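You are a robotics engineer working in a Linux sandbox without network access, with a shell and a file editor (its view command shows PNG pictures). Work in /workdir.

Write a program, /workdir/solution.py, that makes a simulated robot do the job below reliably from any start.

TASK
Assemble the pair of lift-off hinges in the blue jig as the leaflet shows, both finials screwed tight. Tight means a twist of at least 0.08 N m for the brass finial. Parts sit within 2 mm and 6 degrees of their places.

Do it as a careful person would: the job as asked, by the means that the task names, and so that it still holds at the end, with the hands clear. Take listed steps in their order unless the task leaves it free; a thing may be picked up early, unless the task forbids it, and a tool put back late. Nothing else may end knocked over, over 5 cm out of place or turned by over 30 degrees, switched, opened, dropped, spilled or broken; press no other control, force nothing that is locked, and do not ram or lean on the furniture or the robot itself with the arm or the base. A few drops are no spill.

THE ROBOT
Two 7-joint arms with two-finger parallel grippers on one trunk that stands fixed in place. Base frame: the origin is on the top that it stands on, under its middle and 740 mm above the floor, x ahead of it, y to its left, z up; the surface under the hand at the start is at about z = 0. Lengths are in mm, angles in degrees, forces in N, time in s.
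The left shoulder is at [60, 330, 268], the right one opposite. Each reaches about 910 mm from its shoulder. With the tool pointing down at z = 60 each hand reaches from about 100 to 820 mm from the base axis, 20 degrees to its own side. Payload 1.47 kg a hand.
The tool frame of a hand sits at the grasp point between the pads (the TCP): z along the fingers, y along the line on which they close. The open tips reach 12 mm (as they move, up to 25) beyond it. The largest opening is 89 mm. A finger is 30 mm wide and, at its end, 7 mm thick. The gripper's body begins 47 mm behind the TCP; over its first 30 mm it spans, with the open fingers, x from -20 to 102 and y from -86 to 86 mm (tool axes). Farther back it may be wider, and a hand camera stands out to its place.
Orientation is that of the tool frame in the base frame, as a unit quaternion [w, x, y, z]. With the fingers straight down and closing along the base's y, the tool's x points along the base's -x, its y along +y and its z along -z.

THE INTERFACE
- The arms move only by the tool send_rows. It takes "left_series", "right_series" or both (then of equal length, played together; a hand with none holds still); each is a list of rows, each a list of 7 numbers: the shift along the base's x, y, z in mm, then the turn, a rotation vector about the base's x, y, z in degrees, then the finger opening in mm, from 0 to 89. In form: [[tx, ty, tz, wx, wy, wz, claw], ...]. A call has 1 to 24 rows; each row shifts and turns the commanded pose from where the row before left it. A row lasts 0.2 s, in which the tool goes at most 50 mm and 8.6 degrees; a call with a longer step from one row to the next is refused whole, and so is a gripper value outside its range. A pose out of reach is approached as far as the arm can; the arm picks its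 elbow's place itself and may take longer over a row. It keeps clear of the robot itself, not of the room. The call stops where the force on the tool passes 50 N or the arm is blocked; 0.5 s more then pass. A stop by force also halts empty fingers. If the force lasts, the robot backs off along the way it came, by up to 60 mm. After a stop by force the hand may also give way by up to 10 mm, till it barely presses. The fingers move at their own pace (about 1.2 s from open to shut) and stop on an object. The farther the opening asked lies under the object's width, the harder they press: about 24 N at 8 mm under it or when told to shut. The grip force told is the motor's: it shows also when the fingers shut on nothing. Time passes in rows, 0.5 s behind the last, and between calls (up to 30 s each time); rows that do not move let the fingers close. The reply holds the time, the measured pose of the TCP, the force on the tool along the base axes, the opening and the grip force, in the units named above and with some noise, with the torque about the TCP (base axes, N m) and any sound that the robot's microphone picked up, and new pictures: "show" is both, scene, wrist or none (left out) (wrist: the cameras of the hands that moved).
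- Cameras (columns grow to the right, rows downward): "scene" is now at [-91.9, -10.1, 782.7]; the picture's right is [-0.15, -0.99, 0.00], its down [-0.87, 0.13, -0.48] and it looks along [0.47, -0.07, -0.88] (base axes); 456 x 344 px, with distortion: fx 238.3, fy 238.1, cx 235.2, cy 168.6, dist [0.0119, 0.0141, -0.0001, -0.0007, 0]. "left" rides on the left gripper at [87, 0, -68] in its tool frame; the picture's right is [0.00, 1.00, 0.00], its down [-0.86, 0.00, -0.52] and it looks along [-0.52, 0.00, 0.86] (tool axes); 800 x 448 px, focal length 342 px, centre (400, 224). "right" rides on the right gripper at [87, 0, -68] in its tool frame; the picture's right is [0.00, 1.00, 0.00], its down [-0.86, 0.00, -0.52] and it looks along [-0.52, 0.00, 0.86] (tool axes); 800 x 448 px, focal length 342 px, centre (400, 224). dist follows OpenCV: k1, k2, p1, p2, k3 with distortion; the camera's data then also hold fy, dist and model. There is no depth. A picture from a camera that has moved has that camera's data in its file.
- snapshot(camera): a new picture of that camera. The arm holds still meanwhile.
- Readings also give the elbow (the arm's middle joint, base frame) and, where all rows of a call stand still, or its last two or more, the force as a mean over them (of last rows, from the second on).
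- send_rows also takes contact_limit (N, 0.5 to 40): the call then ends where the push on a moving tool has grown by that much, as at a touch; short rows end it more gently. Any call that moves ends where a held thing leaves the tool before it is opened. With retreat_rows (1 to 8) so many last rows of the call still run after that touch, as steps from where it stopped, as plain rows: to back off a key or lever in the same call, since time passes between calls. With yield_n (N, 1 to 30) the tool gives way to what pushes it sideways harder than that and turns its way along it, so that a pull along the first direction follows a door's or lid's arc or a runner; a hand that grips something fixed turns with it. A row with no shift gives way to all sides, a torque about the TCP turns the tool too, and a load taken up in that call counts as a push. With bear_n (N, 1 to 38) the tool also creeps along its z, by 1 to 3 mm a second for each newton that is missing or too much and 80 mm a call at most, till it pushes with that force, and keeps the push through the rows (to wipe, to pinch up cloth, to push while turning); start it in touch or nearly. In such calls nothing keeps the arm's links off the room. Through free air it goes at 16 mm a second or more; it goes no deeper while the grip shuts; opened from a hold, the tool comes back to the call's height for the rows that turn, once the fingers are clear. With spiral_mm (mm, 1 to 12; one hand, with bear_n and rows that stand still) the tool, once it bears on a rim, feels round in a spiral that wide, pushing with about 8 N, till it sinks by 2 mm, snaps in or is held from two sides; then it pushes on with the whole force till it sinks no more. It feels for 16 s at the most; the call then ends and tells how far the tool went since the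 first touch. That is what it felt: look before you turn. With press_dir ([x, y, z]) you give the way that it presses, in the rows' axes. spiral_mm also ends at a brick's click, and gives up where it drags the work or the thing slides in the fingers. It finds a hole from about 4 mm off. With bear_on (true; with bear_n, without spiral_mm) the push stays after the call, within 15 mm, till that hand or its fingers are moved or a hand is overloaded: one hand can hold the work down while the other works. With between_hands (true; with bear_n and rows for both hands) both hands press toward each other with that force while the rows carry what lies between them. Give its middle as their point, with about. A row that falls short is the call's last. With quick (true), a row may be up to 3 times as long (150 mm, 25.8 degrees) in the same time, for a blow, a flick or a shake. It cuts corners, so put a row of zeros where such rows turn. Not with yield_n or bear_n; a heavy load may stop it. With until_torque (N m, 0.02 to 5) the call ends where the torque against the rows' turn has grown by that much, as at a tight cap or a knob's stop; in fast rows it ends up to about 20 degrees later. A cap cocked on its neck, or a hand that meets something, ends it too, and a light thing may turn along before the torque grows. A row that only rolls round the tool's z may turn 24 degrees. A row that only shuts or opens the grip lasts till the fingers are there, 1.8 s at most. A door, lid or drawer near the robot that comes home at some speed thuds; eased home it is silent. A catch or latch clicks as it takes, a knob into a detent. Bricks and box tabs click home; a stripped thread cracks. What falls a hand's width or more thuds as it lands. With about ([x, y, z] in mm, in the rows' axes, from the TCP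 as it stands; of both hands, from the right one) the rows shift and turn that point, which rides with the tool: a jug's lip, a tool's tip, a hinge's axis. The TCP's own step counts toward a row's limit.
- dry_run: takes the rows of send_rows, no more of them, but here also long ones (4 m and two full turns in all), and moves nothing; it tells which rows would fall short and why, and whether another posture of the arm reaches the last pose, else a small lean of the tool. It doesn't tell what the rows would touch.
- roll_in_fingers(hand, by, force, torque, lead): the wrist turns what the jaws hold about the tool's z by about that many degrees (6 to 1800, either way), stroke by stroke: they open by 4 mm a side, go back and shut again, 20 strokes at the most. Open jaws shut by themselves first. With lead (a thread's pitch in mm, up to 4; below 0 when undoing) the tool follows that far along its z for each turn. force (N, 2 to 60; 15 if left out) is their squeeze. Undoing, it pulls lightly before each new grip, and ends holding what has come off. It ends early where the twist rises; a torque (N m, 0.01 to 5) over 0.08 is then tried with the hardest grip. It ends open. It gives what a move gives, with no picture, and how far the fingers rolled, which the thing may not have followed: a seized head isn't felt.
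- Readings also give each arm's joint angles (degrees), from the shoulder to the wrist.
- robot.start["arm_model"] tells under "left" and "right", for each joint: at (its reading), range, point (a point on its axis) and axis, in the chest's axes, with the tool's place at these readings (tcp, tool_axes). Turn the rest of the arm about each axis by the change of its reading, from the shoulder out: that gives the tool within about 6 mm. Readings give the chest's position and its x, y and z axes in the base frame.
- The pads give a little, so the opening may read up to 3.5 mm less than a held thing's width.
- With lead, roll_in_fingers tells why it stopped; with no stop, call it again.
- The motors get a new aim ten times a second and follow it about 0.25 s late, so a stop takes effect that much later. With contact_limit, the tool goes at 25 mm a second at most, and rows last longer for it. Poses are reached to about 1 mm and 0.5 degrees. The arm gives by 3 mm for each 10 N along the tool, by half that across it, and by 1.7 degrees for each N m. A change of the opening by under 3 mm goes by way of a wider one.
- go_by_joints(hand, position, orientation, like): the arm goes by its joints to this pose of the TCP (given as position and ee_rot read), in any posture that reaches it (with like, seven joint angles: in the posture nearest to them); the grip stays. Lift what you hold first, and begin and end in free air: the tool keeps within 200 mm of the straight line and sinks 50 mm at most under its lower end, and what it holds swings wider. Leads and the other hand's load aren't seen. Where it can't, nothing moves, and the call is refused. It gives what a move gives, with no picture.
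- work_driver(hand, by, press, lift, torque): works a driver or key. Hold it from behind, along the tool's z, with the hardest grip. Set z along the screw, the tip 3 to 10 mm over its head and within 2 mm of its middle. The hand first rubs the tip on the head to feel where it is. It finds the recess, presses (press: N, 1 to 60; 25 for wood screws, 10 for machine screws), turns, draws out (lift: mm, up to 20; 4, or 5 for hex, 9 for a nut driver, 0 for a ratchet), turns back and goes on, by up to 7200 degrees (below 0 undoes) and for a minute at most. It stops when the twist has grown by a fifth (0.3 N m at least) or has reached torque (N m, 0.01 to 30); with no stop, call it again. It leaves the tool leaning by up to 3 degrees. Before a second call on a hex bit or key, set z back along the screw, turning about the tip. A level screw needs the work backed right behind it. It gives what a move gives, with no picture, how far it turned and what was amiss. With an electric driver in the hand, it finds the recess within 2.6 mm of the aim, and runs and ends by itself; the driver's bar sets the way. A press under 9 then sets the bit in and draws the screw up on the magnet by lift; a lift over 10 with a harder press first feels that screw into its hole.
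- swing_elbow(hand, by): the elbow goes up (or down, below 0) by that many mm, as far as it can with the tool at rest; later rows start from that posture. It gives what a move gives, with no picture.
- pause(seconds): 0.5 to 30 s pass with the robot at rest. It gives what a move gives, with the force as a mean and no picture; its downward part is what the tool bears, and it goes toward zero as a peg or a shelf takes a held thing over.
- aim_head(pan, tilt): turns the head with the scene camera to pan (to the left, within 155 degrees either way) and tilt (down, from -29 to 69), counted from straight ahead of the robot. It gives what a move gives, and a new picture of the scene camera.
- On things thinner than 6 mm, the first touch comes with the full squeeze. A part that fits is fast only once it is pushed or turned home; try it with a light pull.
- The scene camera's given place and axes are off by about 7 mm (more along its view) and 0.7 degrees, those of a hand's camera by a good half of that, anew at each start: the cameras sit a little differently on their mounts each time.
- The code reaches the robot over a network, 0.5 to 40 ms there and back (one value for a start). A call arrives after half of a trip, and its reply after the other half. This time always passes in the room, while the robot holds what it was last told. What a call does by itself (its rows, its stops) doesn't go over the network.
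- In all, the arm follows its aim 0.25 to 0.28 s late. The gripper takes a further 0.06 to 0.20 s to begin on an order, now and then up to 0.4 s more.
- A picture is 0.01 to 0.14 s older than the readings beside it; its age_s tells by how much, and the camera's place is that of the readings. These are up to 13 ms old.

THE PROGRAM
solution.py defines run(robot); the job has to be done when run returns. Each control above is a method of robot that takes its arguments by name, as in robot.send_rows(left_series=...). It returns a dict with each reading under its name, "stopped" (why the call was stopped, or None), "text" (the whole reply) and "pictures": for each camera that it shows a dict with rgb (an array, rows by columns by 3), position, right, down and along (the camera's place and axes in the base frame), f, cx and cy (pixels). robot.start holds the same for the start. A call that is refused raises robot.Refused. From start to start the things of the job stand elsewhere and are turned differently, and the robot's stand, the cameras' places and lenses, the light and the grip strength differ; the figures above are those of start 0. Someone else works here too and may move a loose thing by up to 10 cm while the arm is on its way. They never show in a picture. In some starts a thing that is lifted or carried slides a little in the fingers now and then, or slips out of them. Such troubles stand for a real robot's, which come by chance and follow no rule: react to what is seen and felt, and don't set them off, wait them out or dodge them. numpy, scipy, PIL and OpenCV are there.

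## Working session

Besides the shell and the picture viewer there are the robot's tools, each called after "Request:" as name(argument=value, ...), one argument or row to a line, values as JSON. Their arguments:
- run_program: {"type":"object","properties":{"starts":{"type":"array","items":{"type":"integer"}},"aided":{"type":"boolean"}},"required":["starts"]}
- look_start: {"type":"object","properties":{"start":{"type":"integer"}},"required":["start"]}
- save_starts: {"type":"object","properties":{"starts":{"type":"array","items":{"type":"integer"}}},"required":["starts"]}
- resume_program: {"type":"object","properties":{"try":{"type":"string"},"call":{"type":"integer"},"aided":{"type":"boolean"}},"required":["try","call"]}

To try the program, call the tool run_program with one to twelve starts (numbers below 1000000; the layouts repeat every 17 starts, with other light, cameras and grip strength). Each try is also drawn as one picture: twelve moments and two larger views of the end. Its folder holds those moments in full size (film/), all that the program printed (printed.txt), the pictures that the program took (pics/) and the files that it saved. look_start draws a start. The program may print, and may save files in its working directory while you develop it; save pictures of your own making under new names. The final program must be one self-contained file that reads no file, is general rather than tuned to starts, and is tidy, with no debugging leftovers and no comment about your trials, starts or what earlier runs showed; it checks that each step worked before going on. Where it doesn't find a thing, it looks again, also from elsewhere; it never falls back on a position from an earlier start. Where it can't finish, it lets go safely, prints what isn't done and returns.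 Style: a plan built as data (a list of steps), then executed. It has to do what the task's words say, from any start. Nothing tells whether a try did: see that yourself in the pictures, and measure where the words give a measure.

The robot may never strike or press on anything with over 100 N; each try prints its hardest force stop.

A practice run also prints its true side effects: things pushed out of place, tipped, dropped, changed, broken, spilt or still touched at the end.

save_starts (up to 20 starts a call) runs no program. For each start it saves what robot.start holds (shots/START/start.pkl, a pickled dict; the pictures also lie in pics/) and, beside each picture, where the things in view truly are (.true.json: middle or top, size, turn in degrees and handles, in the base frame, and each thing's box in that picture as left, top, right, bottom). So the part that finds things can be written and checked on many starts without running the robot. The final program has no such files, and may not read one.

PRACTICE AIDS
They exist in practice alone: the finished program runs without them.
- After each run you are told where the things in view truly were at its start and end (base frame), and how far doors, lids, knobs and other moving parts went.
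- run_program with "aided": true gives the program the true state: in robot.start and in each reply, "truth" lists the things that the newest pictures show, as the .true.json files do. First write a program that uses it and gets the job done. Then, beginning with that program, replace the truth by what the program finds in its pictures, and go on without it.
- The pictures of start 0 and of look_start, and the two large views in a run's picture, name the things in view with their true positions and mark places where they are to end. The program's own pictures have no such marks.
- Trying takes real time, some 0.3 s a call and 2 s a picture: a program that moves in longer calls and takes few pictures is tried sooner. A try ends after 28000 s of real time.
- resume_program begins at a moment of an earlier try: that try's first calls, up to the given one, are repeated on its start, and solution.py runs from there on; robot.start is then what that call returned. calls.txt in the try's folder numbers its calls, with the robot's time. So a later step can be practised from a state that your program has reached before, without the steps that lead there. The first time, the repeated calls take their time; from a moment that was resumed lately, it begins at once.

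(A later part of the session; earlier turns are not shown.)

```bash
cd /workdir; cat src/50_arm.py src/55_grasps.py
```

```text
# ---------------------------------------------------------------- one arm

DOWN = np.diag([-1.0, 1, -1])
SHOULDER = vec(60, 330, 268)


class Trouble(Exception):
    """Something did not go as planned."""


def attitude(yaw, lean=0.0):
    """Tool axes with the fingers down, turned by yaw, and leaning so that they point to the camera's side."""
    return turn(Z, yaw) @ turn(Y, lean) @ DOWN


def swing_and_twist(R):
    """Tool axes as a rotation vector that tips the fingers from the vertical, and a yaw."""
    swing = to_rotvec(rotation_between(-Z, R[:, 2]))
    level = from_rotvec(-swing) @ R @ DOWN
    return swing, math.degrees(math.atan2(level[1, 0], level[0, 0]))


class Arm:
    def __init__(self, robot, name):
        self.robot, self.name, self.side = robot, name, 1 if name == "left" else -1
        self.calibration, self.camera_gaps = Calibration(), []
        self.load, self.hold, self.use = None, None, None    # what it holds, how it lies in the tool's axes, and what for
        self.read(robot.start)
        self.aim, self.claw = self.pose, min(self.opening, 89.0)

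    def read(self, reply):
        w, x, y, z = reply[self.name + "_ee_rot"]
        self.pose = Pose(Rotation.from_quat([x, y, z, w]).as_matrix(), reply[self.name + "_position"])
        self.opening, self.joints = reply[self.name + "_width"], reply[self.name + "_joint angles"]
        self.elbow, self.stopped = vec(*reply[self.name + "_elbow"]), reply["stopped"]
        if self.load:
            self.load.pose = self.pose @ self.hold

    def wrist(self, pose):
        """Where the wrist stands from the shoulder: ahead, to the outer side, and above."""
        return pose.at((0, 0, -247)) * (1, self.side, 1) - SHOULDER

    def bearing(self, pose):
        ahead, outward, _ = self.wrist(pose)
        return math.degrees(math.atan2(-outward, ahead))

    def strain(self, pose):
        """A guess at how awkward a pose is for the arm; above 1 it may be out of reach."""
        (swing, yaw), wrist = swing_and_twist(pose.R), self.wrist(pose)
        roll = (yaw * self.side + 0.6 * self.bearing(pose) + 10) % 360 - 180
        span = norm(wrist - 76 * unit(wrist * (1, 1, 0)))
        return ((roll / 160) ** 4 + (norm(swing) / 90) ** 2 + max(200 - norm(wrist[:2]), 0) / 100
                + max(150 - span, 0) / 40 + max(span - 500, 0) / 70)

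    def bodies(self, pose, opening=None):
        """The hand and its load with the TCP at this pose."""
        hand = Body("hand", hand_shape(round(self.opening if opening is None else opening)), pose)
        return [hand, self.load.moved(pose @ self.hold)] if self.load else [hand]

    def sweep(self, path, step=40.0, spin=8.0, other_way=False):
        """The poses, one for each row, along a path. Wide turns go the way that the last joint has room for."""
        poses, roll = [self.aim], self.joints[6]
        for goal in path:
            start = poses[-1]
            (swing, yaw), (end_swing, end_yaw) = swing_and_twist(start.R), swing_and_twist(goal.R)
            roll += 0.6 * (self.bearing(goal) - self.bearing(start))
            twist = (end_yaw - yaw + 180) % 360 - 180
            if abs(twist) > 25:
                ways = sorted((twist, twist - math.copysign(360, twist)), key=lambda way: abs(roll + self.side * way))
                twist = ways[other_way]
            roll += self.side * twist
            count = max(1, math.ceil(norm(goal.p - start.p) / step), math.ceil(math.hypot(norm(end_swing - swing), twist) / spin))
            for share in np.arange(1, count + 1) / count:
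                R = from_rotvec(swing + (end_swing - swing) * share) @ attitude(yaw + twist * share)
                poses.append(Pose(R, start.p + (goal.p - start.p) * share))
        return poses[1:]

    def rows(self, poses):
        return [[*map(float, b.p - a.p), *map(float, to_rotvec(b.R @ a.R.T)), float(self.claw)]
                for a, b in zip([self.aim, *poses], poses)]

    def can_follow(self, poses):
        corners = poses[::-math.ceil(len(poses) / 24)][::-1]
        try:
            return "every row is in reach" in self.robot.dry_run(**{self.name + "_series": self.rows(corners)})["text"]
        except self.robot.Refused:
            return False

    def follow(self, poses, **options):
        """Sends the rows. Tells whether all of them ran."""
        for first in range(0, len(poses), 24):
            batch = poses[first:first + 24]
            self.read(self.robot.send_rows(**{self.name + "_series": self.rows(batch)}, **options))
            miss = self.pose.step_to(batch[-1])
            if not self.stopped and (norm(miss[:3]) > 10 or norm(miss[3:]) > 5):
                self.stopped = f"the {self.name} arm fell short of its aim"
            self.aim = self.pose if self.stopped else batch[-1]
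            if self.load and (self.opening < 1.2 or "left the tool" in (self.stopped or "")):
                lost, self.load = self.load, None
                self.grip(30)
                raise Trouble(f"the {lost.name} has slipped out of the {self.name} hand")
            if self.stopped:
                return False
        return True

    def go(self, poses):
        if not self.follow(poses):
            raise Trouble(self.stopped)

    def move(self, goal, step=40.0):
        self.go(self.sweep([goal], step))

    def feel(self, goal, force, step=3.0):
        """Goes slowly toward goal. Tells whether a touch ended the way."""
        return not self.follow(self.sweep([goal], step, 2.0), contact_limit=force)

    def creep(self, goal, trust=0.0):
        """A slow move through free air, after which the aim is corrected by this share of the arm's error."""
        if self.feel(goal, 7, 5):
            raise Trouble(f"the {self.name} hand met something on its way")
        self.aim = self.aim.toward(self.pose, trust)

    def grip(self, opening):
        self.claw = opening
        self.follow([self.aim])

    def look(self):
        view = View(self.robot.snapshot(camera=self.name)["pictures"][self.name], self.calibration, self.opening)
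        self.camera_gaps.append(self.pose.p - (view.given @ MOUNT.inv()).p)
        self.calibration.shift = np.mean(self.camera_gaps, axis=0)
        return view


# ---------------------------------------------------------------- ways to take hold of a part

FIT, PASS, STAND, SHIFT = range(4)     # what a grasp is good for: assembly, a change of hands, standing a part up, moving it

# From its upper end: where the fingers are on a part's x axis, how far down its z axis the tips come, the width there,
# and how much of that depth may be given up to a lean of the hand.
FROM_ABOVE = {"frame leaf": (29, 72, 3, 0), "door leaf": (26, 72, 3, 0), "pin": (0, 55, 7.8, 4),
              "ring": (0, 1.1, 15.8, 1.8), "finial": (0, 9, 16.6, 3)}
# From its side: places along its z axis with the x of both sides there, and how far past them the tips may come.
ACROSS = {"door leaf": ([(25, 8.2, 40), (33, 8.2, 40), (17, 8.2, 40), (62, -8, 40), (74, -8, 40)], (5, 1.4)),
          "frame leaf": ([(25, -8, 50), (35, -8, 50), (66, 8.2, 50), (80, 8.2, 50)], (5, 1.4)),
          "pin": ([(18, -3.9, 3.9), (8, -3.9, 3.9), (38, -3.9, 3.9)], (3.4,)),
          "ring": ([(3, -7.9, 7.9), (8, -7.9, 7.9)], (7, 4)),
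          "finial": ([(z, -8.3, 8.3) for z in (12, 9, 15, 18, 20, 22)], (7.3, 5, 3))}


class Grasp:
    def __init__(self, use, tool, part_pose, width, cost):
        self.use, self.tool, self.part_pose, self.width, self.cost = use, tool, part_pose, width, cost
        self.hold = tool.inv() @ part_pose
        self.opening = width + (12 if width > 25 else 17 if width > 5 else 21)


def flipped(part_pose, kind):
    middle = SHAPES[kind].middle
    return part_pose @ Pose(turn(X, 180), middle - turn(X, 180) @ middle)


def tool_from_above(kind, spin=0, lean=0):
    """The tool's pose in the axes of a part that it holds for assembly; with spin 0 the camera is on a leaf's knuckle side."""
    x, tips, width, spare = FROM_ABOVE[kind]
    R = attitude(spin, lean)
    rising = R[:, 0] * np.sign(lean)
    corner = vec(x, 0, tips) - rising * (1, 1, 0) * min(15, spare / max(rising[2], 1e-6))
    return Pose(R, corner + 15 * rising - tip_reach(width) * R[:, 2])


def grasps_from_above(kind, pose):
    width = FROM_ABOVE[kind][2]
    if pose.R[2, 2] < 0.5:
        return
    if "leaf" in kind:
        yield from (Grasp(FIT, pose @ tool_from_above(kind, spin), pose, width, spin / 180) for spin in (0, 180))
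        return
    for spin, lean in itertools.product(range(0, 360, 15), (0, 12, -12, 22, -22)):
        spun = Pose(axes_from(pose.R[:, 2], X) @ turn(Z, spin), pose.p)
        use = STAND if kind == "finial" and lean else FIT
        yield Grasp(use, spun @ tool_from_above(kind, 0, lean), spun, width, abs(lean) / 40)


def grasps_by_the_plate(kind, pose):
    """Pinches for a leaf that stands on an edge."""
    normal = pose.R[:, 1]
    if "leaf" in kind and abs(normal[2]) < 0.75:
        down = unit(-Z + normal * normal[2])
        plate = pose.at([(x, 0, z) for x in (24, 28) for z in (14, 50, 86)])
        for point, sense in itertools.product(plate, (1, -1)):
            yield Grasp(SHIFT, Pose(axes_from(down, sense * np.cross(normal, down)), point - 20 * down), pose, 3, 2)


def grasps_across(kind, pose):
    axis = pose.R[:, 2]
    if abs(axis[2]) > 0.93:
        return
    level = unit(np.cross(Z, axis))
    if "leaf" not in kind:
        pose = Pose(axes_from(axis, level), pose.p)
    level = level * np.sign(level @ pose.R[:, 0] + 1e-9)
    closing = unit(pose.R[:, 0] + (level - pose.R[:, 0]) * min(1, 12 / max(angle_between(level, pose.R[:, 0]), 1)))
    down = np.cross(closing, axis)
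    down = down * -np.sign(down[2])
    places, depths = ACROSS[kind]
    for (rank, (z, *sides)), depth, lean, sense in itertools.product(enumerate(places), depths, range(-60, 61, 15), (1, -1)):
        contacts, width = pose.at([(x, 0, z) for x in sides]), sides[1] - sides[0]
        sine, cosine = math.sin(math.radians(lean)), math.cos(math.radians(lean))
        forward = down * cosine - axis * sine
        corner = contacts.mean(axis=0) + down * (depth + abs(np.diff(contacts @ down)[0]) / 2)
        tips = corner - 15 * np.sign(lean) * (axis * cosine + down * sine)
        tool = Pose(axes_from(forward, sense * np.cross(closing, forward)), tips - forward * tip_reach(width))
        if forward[2] > -0.45:
            continue
        grasp = Grasp(SHIFT, tool, pose, width, 0.1 * rank + 0.05 * (depths[0] - depth))
        if kind in ("finial", "ring"):
            line = grasp.hold.at(np.outer(np.linspace(*((6, 18.5) if kind == "finial" else (0, 6)), 26), Z))
            gripped = np.mean((np.abs(line[:, 0]) < 15) & (line[:, 2] < tip_reach(width)))
            under = pose.local(tool.at(hand_shape(round(width)).probes))[:, 2].min()
            if gripped < 0.33:
                continue
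            if lean >= 30 and (under > 0.5 or kind == "ring"):
                grasp.use = STAND
            grasp.cost = 2 * (1 - gripped) + 0.05 * (depths[0] - depth)
        else:
            if z < 36 and abs(lean) <= 15:
                grasp.use = PASS
            grasp.cost += 0.3 * (tool.R[:, 0] @ axis > 0) + abs(lean) / 30 * (1 + abs(z - 55) / 20)
        yield grasp


def grasps_of(part):
    poses = [part.pose, flipped(part.pose, part.kind)] if part.kind in ("pin", "ring") else [part.pose]
    return [grasp for pose in poses for family in (grasps_from_above, grasps_across, grasps_by_the_plate)
            for grasp in family(part.kind, pose)]
```

```bash
cd /workdir; cat src/60_bench.py src/70_crew.py; cat dev/trace.py dev/tr.sh dev/mk.sh dev/off.py
```

```text
# ---------------------------------------------------------------- what stands on the table

# A part's place in the jig: its yaw at the left station, its height, and how far above that it begins to enter.
PLACES = {"frame leaf": (90, 10, 18), "pin": (0, 22, 35), "ring": (0, 57, 41), "door leaf": (-90, 10, 35),
          "finial": (0, 105, 4)}
# Where a part is first looked for, in the jig's axes on its left: the yaw, the place, and how far round it.
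STORES = {"frame leaf": (90, (20, 218, 8), 0), "pin": (0, (-85, 195, 8), 0), "ring": (0, (-85, 240, BLOCK_TOP), 75),
          "door leaf": (0, (0, 240, -45), 720), "finial": (0, (0, 240, 0), 720)}
HOLDERS = (("rack", rack_shape, (20, 280, 0)), ("block", block_shape, (-85, 240, 0)))
LEAFLET_MIDDLE, LEAFLET_LEAN = (230, 0, 134), 29.5
PATCH = vec(-290, -470, 0), vec(190, 470, 0)      # the corners of this job's patch of the table, from the jig
CONVINCING = 0.42                                 # the least merit at which a part counts as found


class Part(Body):
    def __init__(self, kind, side, jig):
        mirror, (yaw, height, self.entry), (store_yaw, store, self.scatter) = vec(1, side, 1), PLACES[kind], STORES[kind]
        self.side, self.goal = side, jig @ Pose(turn(Z, side * yaw), (0, side * STATION, height))
        self.store = jig @ Pose(turn(Z, side * store_yaw), store * mirror)
        super().__init__(kind, SHAPES[kind], self.store)
        self.name = f"{'left' if side > 0 else 'right'} {kind}"
        self.sure, self.done, self.failures = False, False, 0

    def off_goal(self):
        """How far it is from its place: aside and in height (mm), and in angle (degrees)."""
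        shift = self.middle - self.goal.at(self.shape.middle)
        angles = [angle_between(self.pose.R[:, i], self.goal.R[:, i]) for i in ((0, 2) if "leaf" in self.kind else (2,))]
        return norm(shift[:2]), shift[2], min(angles[0], 180 - angles[0]) if self.kind in ("pin", "ring") else max(angles)


class Bench:
    def __init__(self):
        self.table = Body("table", solid([((-100, -700, -40), (700, 700, 0))]), Pose())
        self.posts = [Body("robot", solid(rods=[(0, 70, 50), (0, 350, 42)]), Pose())]
        self.posts += [Body("robot", solid(rods=[(0, 14, 65), (0, 330, 51)]), Pose(None, (60, side * 330, 0))) for side in (1, -1)]
        self.jig, self.fixtures, self.leaflet, self.limits, self.parts = Pose(None, (300, 0, 0)), [], [], [], {}

    def known(self, but=None):
        return [*self.posts, *self.fixtures, *self.leaflet, *(part for part in self.parts.values() if part is not but)]

    def obstacles(self, but=None):
        return self.known(but) + self.limits

    def hinges(self):
        """The two hinges as they will stand in the end."""
        return [part.moved(part.goal) for part in self.parts.values()]

    def set_leaflet(self, pose):
        self.leaflet = [Body("leaflet", solid([((0, -212, -6), (170, 212, 297))]), pose)]

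    def glimpse_jig(self, view):
        """Finds the jig roughly. The leaflet behind it, the wall and the neighbours' patches are kept clear of."""
        search = Search("jig", [view], self.posts)
        for spot in search.spots((100, -500, 12), (600, 500, 12), 5)[:1]:
            pose = search.standing(spot, (30, 30), 80, np.eye(3))[0]
            self.jig = Pose(pose.R, pose.p * (1, 1, 0))
            R = self.jig.R @ turn(Y, LEAFLET_LEAN)
            self.set_leaflet(Pose(R, self.jig.at(LEAFLET_MIDDLE) - R @ SHAPES["leaflet"].middle))
            zones = [((700, -700, 0), (800, 700, 500))]
            for side in (1, -1):
                zones += [((-100, pose.p[1] + side * PATCH[1][1], 0), (700, side * 900, 45)),
                          ((-100, side * 700, 0), (700, side * 900, 200))]
            self.limits = [Body("limit", solid([zone]), Pose()) for zone in zones]
            return True
        return False

    def measure_fixtures(self, views):
        """Fits the jig, the racks and the blocks, and with them the hand cameras' places on their mounts."""
        pose = Search("jig", views, self.posts).standing(self.jig.at(SHAPES["jig"].middle), (40, 40), 10, self.jig.R)[0]
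        layout = [("jig", SHAPES["jig"], vec(0, 0, 0))]
        layout += [(kind, shape(side), place * vec(1, side, 1)) for kind, shape, place in HOLDERS for side in (1, -1)]
        plates, calibrations = Shape(), list(dict.fromkeys(view.calibration for view in views))
        for _, shape, place in layout:
            plates.box(*(shape.boxes[0] + place), "top")
        whole = Body("jig", plates, Pose(pose.R, pose.p * (1, 1, 0)), FLAT)
        fit([whole], views, (16, 12, 8, 6, 4), calibrations=calibrations, spacing=5)
        fixtures = [Body(kind, shape, whole.pose @ Pose(None, place), np.divide(FLAT, 5)) for kind, shape, place in layout]
        fit(fixtures, views, (3, 2, 2), calibrations=calibrations, spacing=3)
        if fixtures[0].support < 0.55:
            raise Trouble("the pictures do not show the jig clearly")
        self.jig, self.fixtures = fixtures[0].pose, fixtures

    def measure_leaflet(self, views, scene):
        search = Search("leaflet", [scene, *views], self.posts)
        poses = search.standing(self.jig.at(LEAFLET_MIDDLE), (110, 220), 20, self.jig.R @ turn(Y, LEAFLET_LEAN))
        sheets = [Body("leaflet", search.shape, pose, (10, 10, 0.3, 1, 0.05, 2)) for pose in poses[:3]]
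        for sheet in sheets:
            fit([sheet], views, (20, 14, 8, 4, 2), spacing=5)
        self.set_leaflet(max(sheets, key=lambda sheet: sheet.support).pose)

    def list_parts(self, views):
        self.parts = {}
        for kind in PLACES:
            for side in (1, -1):
                part = self.parts[kind, side] = Part(kind, side, self.jig)
                part.sure = self.recognise(part, views, [] if part.scatter else [part.store], part.middle, part.scatter)
            left, right = self.parts[kind, 1], self.parts[kind, -1]
            if left.middle[1] < right.middle[1]:
                left.pose, left.sure, right.pose, right.sure = right.pose, right.sure, left.pose, left.sure

    def measure_hinge(self, side, views, screens=()):
        """Fits what is assembled at a station, where it has a little play. Returns how far its top part stands aside."""
        stack = [part for part in self.parts.values() if part.side == side and part.done]
        if not stack:
            return np.zeros(3)
        bodies = [part.moved(part.pose, (0.5, 0.5, 0.01, 0.01, 0.01, 1)) for part in stack]
        fit(bodies, views, (6, 4, 2, 2), [*self.fixtures[:1], *screens], spacing=1.5)
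        shown = [body.pose.p - part.goal.p for part, body in zip(stack, bodies) if body.support > 0.45 and part.kind != "ring"]
        aside = ([stack[-1].pose.p - stack[-1].goal.p] + shown)[-1] * (1, 1, 0)
        for part in stack:
            part.pose = part.goal.shifted(aside)
        return aside

    def recognise(self, part, views, guesses, centre, reach):
        """Seeks the part at the guessed poses, and by its colour within reach of centre. Tells whether it is found."""
        known, found = self.known(part), []
        for pose in guesses:
            middle = pose.at(part.shape.middle)
            body = Search(part.kind, views, known, middle).confirm(pose, (1, 1, 1, 0.5, 0.5, 1))
            if body.merit > CONVINCING and norm(body.middle - middle) < 5:
                found.append((body.merit + 0.03, body))
                centre, reach = middle, min(reach, 1.5 * np.ptp(part.shape.bounds, axis=0).max()) * (middle[2] < 40)
        if reach:
            lo, hi = np.maximum(centre - reach, self.jig.p + PATCH[0]), np.minimum(centre + reach, self.jig.p + PATCH[1])
            for spot in Search(part.kind, views, known).spots((*lo[:2], 3), (*hi[:2], 39))[:4]:
                body = Search(part.kind, views, known, spot).part_at(spot)
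                found.append((body.merit, body))
        merit, body = max(found, key=lambda pair: pair[0], default=(0, None))
        if merit > CONVINCING:
            part.pose = body.pose
        return merit > CONVINCING


# ---------------------------------------------------------------- both arms: getting about, and looking

# The views over one half of the patch: the point looked at from the jig, the TCP's height, its yaw and its lean.
OVERVIEW = (((-40, 300), 280, 90, 25), ((-10, 130), 175, 50, 12), ((-30, 230), 170, 135, 10),
            ((-70, 200), 280, 180, 15), ((-50, 60), 260, 215, 15), ((-20, 300), 190, 255, 20))


def viewpoint(target, R, height):
    """The tool's pose, with these axes and at this height, from which its camera looks at target."""
    sight, eye = R @ MOUNT.R @ vec(0, -0.15, 1), R @ MOUNT.p
    return Pose(R, target - eye + sight * (height + eye[2] - target[2]) / sight[2])


class Crew:
    def __init__(self, robot, bench):
        self.robot, self.bench = robot, bench
        self.arms = [Arm(robot, name) for name in HANDS]

    def other(self, arm):
        return self.arms[arm is self.arms[0]]

    def holder(self, part):
        return next((arm for arm in self.arms if arm.load is part), None)

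    def room(self, arm, pose, enough=15.0):
        """How far the hand and its load would stay from everything else."""
        others = self.bench.obstacles(arm.load) + self.other(arm).bodies(self.other(arm).pose)[:1]
        return min(body.room(others, enough) for body in arm.bodies(pose))

    def raised(self, arm, pose):
        """The pose, lifted till hand and load pass over all that stands on the table."""
        tops = [part.heights.max() for part in self.bench.parts.values() if not self.holder(part)]
        lowest = min(body.heights.min() for body in arm.bodies(pose))
        return pose.shifted(max(max([110, *tops]) + 18 - lowest, 0) * Z)

    def route(self, arm, goal, beyond=()):
        """Rows that go up, over and down to goal, from where the arm can also reach the poses beyond; or None."""
        start, end = self.raised(arm, arm.aim), self.raised(arm, goal)
        hub, margin = vec(300, arm.side * 130, 290), min(10, self.room(arm, start) - 1)
        for vias, other_way in itertools.product(([], [Pose(start.R, hub), Pose(end.R, hub)]), (False, True)):
            legs = [start, *vias, end, goal, *beyond]
            up, over, down, further = (arm.sweep(legs[:count], other_way=other_way)
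                                       for count in (1, 2 + len(vias), 3 + len(vias), None))
            if all(self.room(arm, pose, 10) >= margin for pose in over[len(up):]) and arm.can_follow(further):
                return down
        return None

    def ready(self, arm, opening=None):
        """Lifts the hand over everything, and sets its empty fingers."""
        above = self.raised(arm, arm.aim)
        if above.p[2] > arm.aim.p[2] + 3:
            arm.move(above, 25)
        if opening is not None and opening != arm.claw:
            arm.grip(opening)

    def park(self, arm):
        place = Pose(attitude(arm.side * 90), (280, arm.side * np.clip(430 + arm.side * self.bench.jig.p[1], 380, 520), 320))
        if norm(arm.aim.step_to(place)) > 30:
            self.ready(arm, None if arm.load else 89)
            arm.go(self.route(arm, place) or arm.sweep([place]))
            if arm.elbow[2] < 420:
                arm.read(self.robot.swing_elbow(hand=arm.name, by=480 - arm.elbow[2]))

    def reach_for(self, options):
        """Goes to the first of the options (arm, goal, poses beyond, ...) that can be reached, and returns it."""
        for option in itertools.islice(options, 40):
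            arm, goal, beyond = option[:3]
            if not self.other(arm).load:
                self.park(self.other(arm))
            rows = self.route(arm, goal, beyond)
            if rows:
                return rows, option
        raise Trouble("no arm finds a way there")

    def scene(self):
        """Pictures of the head's camera: as it stands, and then turned to other sides."""
        yield View(self.robot.snapshot(camera="scene")["pictures"]["scene"], Calibration())
        for pan in (0, 25, -25):
            yield View(self.robot.aim_head(pan=pan, tilt=58)["pictures"]["scene"], Calibration())

    def overview(self, veer=0.0):
        views = []
        for arm in self.arms:
            self.park(self.other(arm))
            self.ready(arm, 89)
            for (x, y), height, yaw, lean in OVERVIEW:
                pose = viewpoint(self.bench.jig.at((x, y * arm.side, 10)), attitude((yaw - veer) * arm.side, lean), height)
                rows = self.route(arm, pose.shifted(max(200 - norm(arm.wrist(pose)[:2]), 0) * X))
                if rows:
                    arm.go(rows)
                    views.append(arm.look())
        return views

    def look_round(self, part, count=3):
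        """Near views of the place where the part is thought to be, from different sides."""
        target, known = part.middle, self.bench.known(part)
        points = part.pose.at(part.shape.skin[0][:20])
        arm = min((arm for arm in self.arms if not arm.load), key=lambda arm: norm(arm.wrist(Pose(DOWN, target))) + 0.1 * norm(arm.aim.p - target))
        self.ready(arm, 89)
        options, views = [], []
        for yaw, lean, height in itertools.product(range(0, 360, 30), (-15, 0, 20), (100, 165, 230)):
            pose = viewpoint(target, attitude(yaw, lean), height)
            eye = (pose @ MOUNT).p
            hidden = np.any([body.shape.hides(body.pose.local(points), body.pose.local(eye)) for body in known], axis=0)
            options.append((arm.strain(pose) + abs(norm(eye - target) - 150) / 120 + 2 * hidden.mean(), pose, eye - target))

        def rank(option):
            return option[0] + sum(max(2 - angle_between(option[2], view.camera.p - target) / 22, 0) for view in views)

        for _ in range(count):
            rows, _ = self.reach_for((arm, pose, []) for _, pose, _ in sorted(options, key=rank) if self.room(arm, pose) >= 15)
            arm.go(rows)
            views.append(arm.look())
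        return views

    def find(self, part):
        """Looks for a part where it was last, then round there, then all over the patch."""
        part.sure = self.find_near(part, 130)
        for veer in (0, 25):
            if not part.sure and self.bench.recognise(part, self.overview(veer), [], part.middle, 1000):
                part.sure = self.find_near(part, 40)
        if not part.sure:
            raise Trouble(f"the {part.name} is nowhere to be seen")

    def find_near(self, part, reach):
        views, guesses = self.look_round(part), [part.pose]
        if norm((part.pose.p - part.goal.p)[:2]) < 30:
            guesses.append(part.goal.shifted(self.bench.measure_hinge(part.side, views, [part])))
        if norm((part.pose.p - part.store.p)[:2]) < 30 and not part.scatter:
            guesses.append(part.store)
        return self.bench.recognise(part, views, guesses, part.middle, reach)


# ---- development tracing (not part of the final program)
import pickle, time, builtins, traceback
np.set_printoptions(suppress=True, precision=2, linewidth=200)
LOG=[]; EVENTS=[]; _T=open('trace.txt','w'); _t0=time.time(); STATE=dict(calls=0,truth=[],job=None)
def say(*a):
    builtins.print(*a,file=_T,flush=True)
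def print(*a):
    say('!!',*a); builtins.print(f"[c{STATE['calls']}]",*a)
def P(p): return f"{np.round(p.p,1)} r{np.round(to_rotvec(p.R),1)}"
class Spy:
    def __init__(s,robot): s._r=robot
    def __getattr__(s,n):
        v=getattr(s._r,n)
        if n in('start','Refused'): return v
        def call(**k):
            STATE['calls']+=1
            r=v(**k)
            if n=='dry_run' and 'every row is in reach' not in r['text']: say('      dry:',r['text'].replace(' hand would fall short','').replace(' (1 is at the shoulder)','').split('(',1)[-1][:110].replace('\n',' '))
            if n=='roll_in_fingers': say('   roll',STATE['calls'],{a:b for a,b in r.items() if not a.startswith(('left_','right_','chest','head','text','pictures','truth'))},r[k['hand']+'_position'])
            if r.get('truth'): STATE['truth']=r['truth']
            return r
        return call
_follow=Arm.follow
def follow(s,poses,**k):
    try: return _follow(s,poses,**k)
    finally:
        r=s.last; e=s.pose.p-poses[-1].p; sw,tw=swing_and_twist(s.pose.R)
        say(f"   c{STATE['calls']} {s.name[0]} t{r['time']} n{len(poses)} p{np.round(s.pose.p,1)} y{tw*s.side%360:.0f} l{norm(sw):.0f} e{np.round(e,1)} F{r[s.name+'_wrist_force']} w{s.opening} j7 {s.joints[6]:.0f} el{s.elbow[2]:.0f}",*k.values(),'TOUCH' if 'changed by as much' in (s.stopped or '') else (s.stopped or '')[:190],{a:b for a,b in r.items() if not a.startswith(('left','right','chest','head','time','text','pictures','truth','stopped'))} or '')
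Arm.follow=follow
_read=Arm.read
def read(s,r): s.last=r; _read(s,r)
Arm.read=read
_View=View.__init__
def vinit(s,picture,calibration,opening=None):
    _View(s,picture,calibration,opening); s.index=len(LOG); job=STATE['job']
    LOG.append(dict(pic={k:v for k,v in picture.items() if k!='rgb'},png=cv2.imencode('.png',np.asarray(picture['rgb']))[1],cal=calibration,opening=opening,call=STATE['calls'],truth=STATE['truth'],
        parts={k:(p.pose.R,p.pose.p,p.done) for k,p in job.bench.parts.items()},
        arms=[(a.pose.R,a.pose.p,a.opening,a.load and (a.load.kind,a.load.side,a.hold.R,a.hold.p,a.use)) for a in job.crew.arms]))
    say(f'   c{STATE["calls"]} view {s.index}')
View.__init__=vinit
def true_of(b):
    T=[t for t in STATE['truth'] if b.kind in t['name']]
    if not T: return ''
    t=min(T,key=lambda t:norm(b.middle-t['centre'])); return f"| true {t['centre']} yaw {t['yaw']} tilt {t['tilt']}"
def B(b): return f"{b.kind} mid {b.middle.round(1)} tilt {angle_between(b.pose.R[:,2],Z):.1f} az {math.degrees(math.atan2(b.pose.R[1,2],b.pose.R[0,2])):.0f} sup {b.support:.2f} merit {b.merit:.2f}"
def wrap(cls,name,before=None,after=None):
    f=getattr(cls,name)
    def g(s,*a,**k):
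        t=time.process_time()
        if before: say(before(s,*a))
        r=f(s,*a,**k)
        if after: say(after(s,r,*a),f'({time.process_time()-t:.1f}s)')
        return r
    setattr(cls,name,g)
_depth=[0]
_judge,_part_at=Search.judge,Search.part_at
def judge(s,pose,*a,**k):
    b=_judge(s,pose,*a,**k)
    if not _depth[0] and s.views: say('      judge',[v.index for v in s.views],B(b),'moved',(b.middle-pose.at(b.shape.middle)).round(1))
    return b
def part_at(s,spot):
    _depth[0]+=1
    try: b=_part_at(s,spot)
    finally: _depth[0]-=1
    say('      spot',spot.round(0),[v.index for v in s.views],B(b)); return b
Search.judge,Search.part_at=judge,part_at
wrap(Job,'attempt',lambda s,step,*p:f"=== {step} {[x.name for x in p]} c{STATE['calls']} real {time.time()-_t0:.0f}")
wrap(Bench,'recognise',None,lambda s,r,p,*a:f"  recognise {r} {B(p)[:-20]} {true_of(p)}")
wrap(Bench,'measure_fixtures',None,lambda s,r,v:f"  jig {P(s.jig)} {[round(float(b.support),2) for b in s.fixtures]} {v[0].calibration.mount} {v[-1].calibration.mount}")
wrap(Bench,'measure_leaflet',None,lambda s,r,*a:f"  leaflet {P(s.leaflet[0].pose)}")
wrap(Job,'check_hold',lambda s,arm,*a:f"  hold before {P(arm.hold)}",lambda s,r,arm,V,*a:f"  hold after  {P(arm.hold)} {[v.index for v in V]} -> {r} gap {(V[0].tool.p-arm.pose.p).round(1)} {B(arm.load.moved(arm.pose@arm.hold))[:-20]} {true_of(arm.load)}")
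wrap(Job,'clasp',lambda s,arm,p,g:f"  clasp {arm.name} use {g.use} cost {g.cost:.2f} hold {P(g.hold)}")
for n in('take','hand_over','set_down','carry_to_station'): wrap(Job,n,lambda s,*a,n=n:f"- {n}")
wrap(Bench,'measure_hinge',None,lambda s,r,*a:f'  hinge aside {r.round(1)}')
wrap(Crew,'find',lambda s,p:f"- find {p.name}")
wrap(Job,'lower',None,lambda s,r,arm,t,a:f"  short {r:.1f} off {(arm.pose.p-t.p).round(1)}")
_init=Job.__init__
def jinit(s,robot): _init(s,robot); STATE['job']=s
Job.__init__=jinit
def savelog():
    b=STATE['job'].bench
    for e in LOG: c=e.pop('cal'); e.update(mount=c.mount,shift=c.shift,cam=id(c))
    pickle.dump(dict(views=LOG,fixtures=[(f.pose.R,f.pose.p) for f in b.fixtures],leaflet=[(f.pose.R,f.pose.p) for f in b.leaflet]),open('log.pkl','wb'))
_run=run
def run(robot):
    try: _run(Spy(robot))
    except Exception: say(traceback.format_exc()); raise
    finally:
        builtins.print('calls',STATE['calls'],'pictures',len(LOG),'real',round(time.time()-_t0),'cpu',round(time.process_time())); savelog()
# tr.sh run [from-pattern] : the trace without the plain moves
sed -n "/${2:-===}/,/${3:-NEVERMATCH}/p" /workdir/runs/$1/trace.txt | grep -v "view [0-9]*$" | grep -v "^   c[0-9]* [lr] t.* el[0-9]* \(7\|20\)\? *$" | grep -v "hold before" | uniq | cut -c1-${W:-200}
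cd /workdir; cat src/[1-9]*.py dev/trace.py ${1:+dev/$1.py} > solution.py; python3 -m py_compile solution.py && rm -rf __pycache__
import os,sys,pickle,time,glob
os.system(f'cd /workdir; cat src/[1-9]*.py > /tmp/lib{os.getpid()}.tmp; mv /tmp/lib{os.getpid()}.tmp /tmp/lib0.py'); sys.path.insert(0,'/tmp'); sys.dont_write_bytecode=True
from lib0 import *
np.set_printoptions(suppress=True, precision=2, linewidth=200)
class Log:
    def __init__(s,run):
        s.d=pickle.load(open(f'/workdir/runs/{run}/log.pkl','rb')); s.cals={}; s.cache={}; s.e=s.d['views']
    def view(s,i):
        if i not in s.cache:
            e=s.e[i]; c=s.cals.setdefault(e['cam'],Calibration()); c.shift=e['shift']; c.mount=e['mount']
            s.cache[i]=View(dict(e['pic'],rgb=cv2.imdecode(e['png'],1)),c,e['opening']); s.cache[i].index=i
        return s.cache[i]
    def views(s,*I): return [s.view(i) for i in I]
    def bench(s,i):
        b=Bench(); F=[Pose(*p) for p in s.d['fixtures']]; b.jig=F[0]
        shapes=[('jig',SHAPES['jig'])]+[(k,sh(side)) for k,sh,_ in HOLDERS for side in(1,-1)]
        b.fixtures=[Body(k,sh,p) for (k,sh),p in zip(shapes,F)]; b.set_leaflet(Pose(*s.d['leaflet'][0]))
        for k,(R,p,done) in s.e[i]['parts'].items():
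            q=b.parts[k]=Part(*k,b.jig); q.pose=Pose(R,p); q.done=done
        return b
    def arms(s,i):
        return [(Pose(R,p),w,l and (l[0],l[1],Pose(l[2],l[3]),l[4])) for R,p,w,l in s.e[i]['arms']]
def B(b): return f"{b.kind} mid {b.middle.round(1)} tilt {angle_between(b.pose.R[:,2],Z):.1f} az {math.degrees(math.atan2(b.pose.R[1,2],b.pose.R[0,2])):.0f} sup {b.support:.2f} merit {b.merit:.2f}"
def P(p): return f"{np.round(p.p,1)} r{np.round(to_rotvec(p.R),1)}"
def draw(v,bodies,scale=1,im=None,col=(0,255,0),others=()):
    if im is None: im=cv2.resize(np.ascontiguousarray((255*(v.rgb[...,::-1]/255.)**0.7).astype(np.uint8)),None,fx=scale,fy=scale,interpolation=cv2.INTER_CUBIC)
    for b in bodies:
        p,_=b.shape.outline(b.pose.local(v.camera.p),1.5); p=b.pose.at(p); p=p[v.sees(p,[*bodies,*others])]
        for q in (v.project(p)+.5)*scale: im[int(q[1]),int(q[0])]=col
    return im
def crop(v,bodies,size=160,scale=2,at=None,others=()):
    im=draw(v,bodies,scale,others=others); c=v.project(bodies[0].middle if at is None else at)*scale
    return cv2.getRectSubPix(im,(size*scale,size*scale),(float(int(c[0])),float(int(c[1]))))
def mosaic(ims,out='/tmp/m.png',cols=4):
    h=max(i.shape[0] for i in ims); w=max(i.shape[1] for i in ims); rows=-(-len(ims)//cols)
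    o=np.zeros((rows*(h+2),cols*(w+2),3),np.uint8)
    for k,i in enumerate(ims): o[k//cols*(h+2):k//cols*(h+2)+i.shape[0],k%cols*(w+2):k%cols*(w+2)+i.shape[1]]=i
    cv2.imwrite(out,o)
```

```bash
cd /workdir; W=220 sh dev/tr.sh 021_start0 | head -120
```

```text
=== survey [] c0 real 0
  jig [329.8 -70.6   0. ] r[0. 0. 0.] [0.84, 0.73, 0.72, 0.8, 0.76] [-1.55 -1.61  2.57 -0.61  0.07  0.31] [ 2.08  0.32  0.54 -0.12 -0.03 -0.14] (2.8s)
  leaflet [ 492.6 -146.6    5.8] r[ 1.1 29.5 -4.5] (1.6s)
      judge [3, 6, 2, 4, 1] frame leaf mid [349.7 168.7  58.3] tilt 0.4 az 65 sup 0.65 merit 0.57 moved [-0.1  0.2  0.3]
  recognise True frame leaf mid [349.7 168.7  58.3] tilt 0.4 az 65 | true [350.0, 169.0, 58.0] yaw 90.0 tilt 0 (0.6s)
      judge [9, 12, 8, 10, 7] frame leaf mid [ 349.7 -309.3   58.6] tilt 0.3 az -90 sup 0.61 merit 0.49 moved [-0.1  0.3  0.6]
  recognise True frame leaf mid [ 349.7 -309.3   58.6] tilt 0.3 az -90 | true [350.0, -309.0, 58.0] yaw -90.0 tilt 0 (0.5s)
      judge [3, 2, 6, 4, 5] pin mid [244.9 124.8  45.9] tilt 0.3 az -102 sup 0.70 merit 0.43 moved [ 0.2  0.4 -0.1]
  recognise True pin mid [244.9 124.8  45.9] tilt 0.3 az -102 | true [245.0, 125.0, 46.0] yaw -90.0 tilt 0 (1.0s)
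      judge [9, 8, 12, 11, 10] pin mid [ 245.  -265.3   45.8] tilt 0.2 az -108 sup 0.67 merit 0.39 moved [ 0.2  0.3 -0.2]
  recognise True pin mid [ 245.  -265.3   45.8] tilt 0.2 az -108 | true [245.0, -265.0, 46.0] yaw -90.0 tilt 0 (0.7s)
      spot [236. 154.  23.] [3, 2, 6, 4, 5] ring mid [236.6 154.2  26.9] tilt 0.0 az 50 sup 0.79 merit 0.73
  recognise True ring mid [236.6 154.2  26.9] tilt 0.0 az 50 | true [237.0, 155.0, 27.0] yaw -97.0 tilt 0 (2.1s)
      spot [ 248. -302.   26.] [9, 8, 12, 11, 10] ring mid [ 247.  -302.9   26.9] tilt 0.0 az 99 sup 0.84 merit 0.73
  recognise True ring mid [ 247.  -302.9   26.9] tilt 0.0 az 99 | true [247.0, -303.0, 27.0] yaw -104.0 tilt 0 (1.9s)
      spot [ 368. -471.   14.] [12, 9, 7, 8, 10] door leaf mid [ 373.3 -471.4    5.4] tilt 89.4 az -157 sup 0.70 merit 0.68
      spot [279. 264.  15.] [6, 3, 2, 1, 4] door leaf mid [270.6 268.4   8.4] tilt 85.0 az -20 sup 0.67 merit 0.67
  recognise True door leaf mid [ 373.3 -471.4    5.4] tilt 89.4 az -157 | true [373.0, -471.0, 5.0] yaw -67.0 tilt 90 (4.6s)
      spot [279. 264.  15.] [6, 3, 2, 1, 4] door leaf mid [270.6 268.4   8.4] tilt 85.0 az -20 sup 0.67 merit 0.67
  recognise True door leaf mid [270.6 268.4   8.4] tilt 85.0 az -20 | true [271.0, 269.0, 7.0] yaw 69.0 tilt 85 (2.7s)
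      spot [407. 294.  15.] [6, 3, 1, 2, 4] finial mid [407.6 294.7  13.3] tilt 0.0 az -173 sup 0.70 merit 0.68
      spot [ 446. -269.   13.] [8, 12, 10, 7, 5] finial mid [ 446.2 -269.3   13.3] tilt 0.0 az -117 sup 0.72 merit 0.67
  recognise True finial mid [407.6 294.7  13.3] tilt 0.0 az -173 | true [408.0, 295.0, 13.0] yaw -129.0 tilt 0 (3.5s)
      spot [ 446. -269.   13.] [8, 12, 10, 7, 5] finial mid [ 446.2 -269.3   13.3] tilt 0.0 az -117 sup 0.72 merit 0.67
  recognise True finial mid [ 446.2 -269.3   13.3] tilt 0.0 az -117 | true [446.0, -269.0, 13.0] yaw 63.0 tilt 0 (2.2s)
=== make_room ['left finial'] c46 real 84
=== make_room ['right finial'] c46 real 87
=== make_room ['left door leaf'] c46 real 90
=== make_room ['right door leaf'] c46 real 93
=== seat ['left frame leaf'] c46 real 96
- take
      judge [13] frame leaf mid [349.9 168.6  58.3] tilt 0.4 az 65 sup 0.76 merit 0.64 moved [ 0.2 -0.1  0. ]
   c55 l t86.2 n4 p[350.  177.3 105.4] y90 l0 e[-0.   0.4  0.7] F[0.3, -0.7, 0.1] w24.1 j7 -62 el563 4  
  clasp left use 0 cost 0.00 hold [29.   0.  96.5] r[  0. 180.   0.]
- carry_to_station
  hold after  [29.8  0.2 97. ] r[  0.  179.9  -0. ] [14] -> 0.6946680627911695 gap [ 0.2  0.4 -0.2] frame leaf mid [329.2  17.4 106.1] tilt 0.1 az 80 | true [330.0, 19.0, 103.0] yaw 90.0 tilt 2 (0.0s)
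  hinge aside [0. 0. 0.] (0.0s)
   c64 l t96.7 n6 p[330.   23.5 125.9] y90 l0 e[ 0.1 -1.8  8.9] F[-0.1, -1.7, -0.8] w2.7 j7 -42 el564 10 TOUCH 
  short 18.9 off [ 0.1 -1.8 18.9] (0.0s)
!! seat: the left frame leaf does not enter
- carry_to_station
  hold after  [29.4  0.2 97. ] r[  0.  179.9   0. ] [15] -> 0.6852140330470726 gap [ 0.   0.4 -0.1] frame leaf mid [328.4  18.7 107.6] tilt 0.1 az -97 | true [329.0, 21.0, 105.0] yaw 90.0 tilt 3 (0.0s)
  hinge aside [0. 0. 0.] (0.0s)
   c71 l t102.9 n6 p[330.7  24.2 126.3] y90 l0 e[ 0.7 -0.8  9.3] F[-0.2, -1.0, 0.1] w2.7 j7 -42 el563 10 TOUCH 
  short 19.3 off [ 0.7 -0.8 19.3] (0.0s)
!! seat: the left frame leaf does not enter
- carry_to_station
  hold after  [29.5  0.2 97. ] r[  0.1 179.9   0.1] [16] -> 0.6951416866148951 gap [-0.5  0.4 -0.1] frame leaf mid [328.7  15.2 108.3] tilt 0.1 az 179 | true [328.0, 17.0, 105.0] yaw 90.0 tilt 3 (0.0s)
  hinge aside [0. 0. 0.] (0.0s)
   c78 l t109.4 n6 p[330.5  24.3 126. ] y90 l0 e[ 0.4 -0.7  9. ] F[-0.8, -1.8, 0.6] w2.7 j7 -42 el564 10 TOUCH 
  short 19.0 off [ 0.4 -0.7 19. ] (0.0s)
!! seat: the left frame leaf does not enter
- carry_to_station
  hold after  [29.5  0.1 97. ] r[  0.1 179.9   0.2] [17] -> 0.6940355034684806 gap [-0.2  0.2 -0.3] frame leaf mid [329.3  18.3 106.7] tilt 0.5 az -61 | true [329.0, 20.0, 104.0] yaw 90.0 tilt 4 (0.0s)
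  hinge aside [0. 0. 0.] (0.0s)
   c85 l t115.7 n6 p[329.8  24.5 126.3] y90 l0 e[-0.3 -0.5  9.3] F[0.0, -0.7, -1.6] w2.7 j7 -43 el565 10 TOUCH 
  short 19.3 off [-0.3 -0.5 19.3] (0.0s)
!! seat: the left frame leaf does not enter
- carry_to_station
  hold after  [29.5  0.1 97. ] r[  0.1 179.9   0.2] [18] -> 0.6926199646992541 gap [-0.  0. -0.] frame leaf mid [330.1  17.9 107.1] tilt 0.5 az -76 | true [330.0, 20.0, 104.0] yaw 90.0 tilt 4 (0.0s)
  hinge aside [0. 0. 0.] (0.0s)
   c92 l t121.9 n6 p[330.5  24.2 125.9] y90 l0 e[ 0.4 -0.8  8.9] F[0.1, -0.7, 0.4] w2.7 j7 -43 el565 10 TOUCH 
  short 18.9 off [ 0.4 -0.8 18.9] (0.0s)
!! seat: the left frame leaf does not enter
- carry_to_station
  hold after  [29.4  0.  97. ] r[  0.2 179.9   0.2] [19] -> 0.7087841585176272 gap [ 0.3 -0.2  0. ] frame leaf mid [327.5  16.7 109.1] tilt 0.3 az -123 | true [328.0, 18.0, 106.0] yaw 90.0 tilt 3 (0.0s)
  hinge aside [0. 0. 0.] (0.0s)
   c99 l t128.4 n6 p[330.6  23.7 125.8] y90 l0 e[ 0.5 -1.3  8.8] F[-0.9, -0.2, 0.6] w2.7 j7 -43 el563 10 TOUCH 
  short 18.8 off [ 0.5 -1.3 18.8] (0.0s)
!! seat: the left frame leaf does not enter
- carry_to_station
  hold after  [29.4  0.  97. ] r[  0.2 179.9   0.3] [20] -> 0.6949567311982682 gap [-0.1 -0.   0.2] frame leaf mid [330.4  19.1 107.5] tilt 0.1 az -177 | true [330.0, 21.0, 105.0] yaw 90.0 tilt 3 (0.0s)
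  hinge aside [0. 0. 0.] (0.0s)
   c106 l t134.8 n6 p[330.2  24.2 126.4] y90 l0 e[ 0.  -0.8  9.4] F[-0.5, -0.1, -0.3] w2.7 j7 -43 el564 10 TOUCH 
  short 19.4 off [ 0.  -0.8 19.4] (0.0s)
!! seat: the left frame leaf does not enter
- carry_to_station
  hold after  [29.3 -0.  97. ] r[  0.2 179.9   0.3] [21] -> 0.7099417699778572 gap [ 0.1  0.  -0.1] frame leaf mid [330.   16.6 107.8] tilt 0.5 az -116 | true [330.0, 18.0, 105.0] yaw 90.0 tilt 4 (0.0s)
  hinge aside [0. 0. 0.] (0.0s)
   c113 l t141.1 n6 p[330.1  24.5 126.4] y90 l0 e[-0.1 -0.4  9.4] F[-0.1, -1.1, -0.7] w2.7 j7 -43 el562 10 TOUCH 
  short 19.4 off [-0.1 -0.4 19.4] (0.0s)
!! seat: the left frame leaf does not enter
!! Not done: seat frame leaf 1
```

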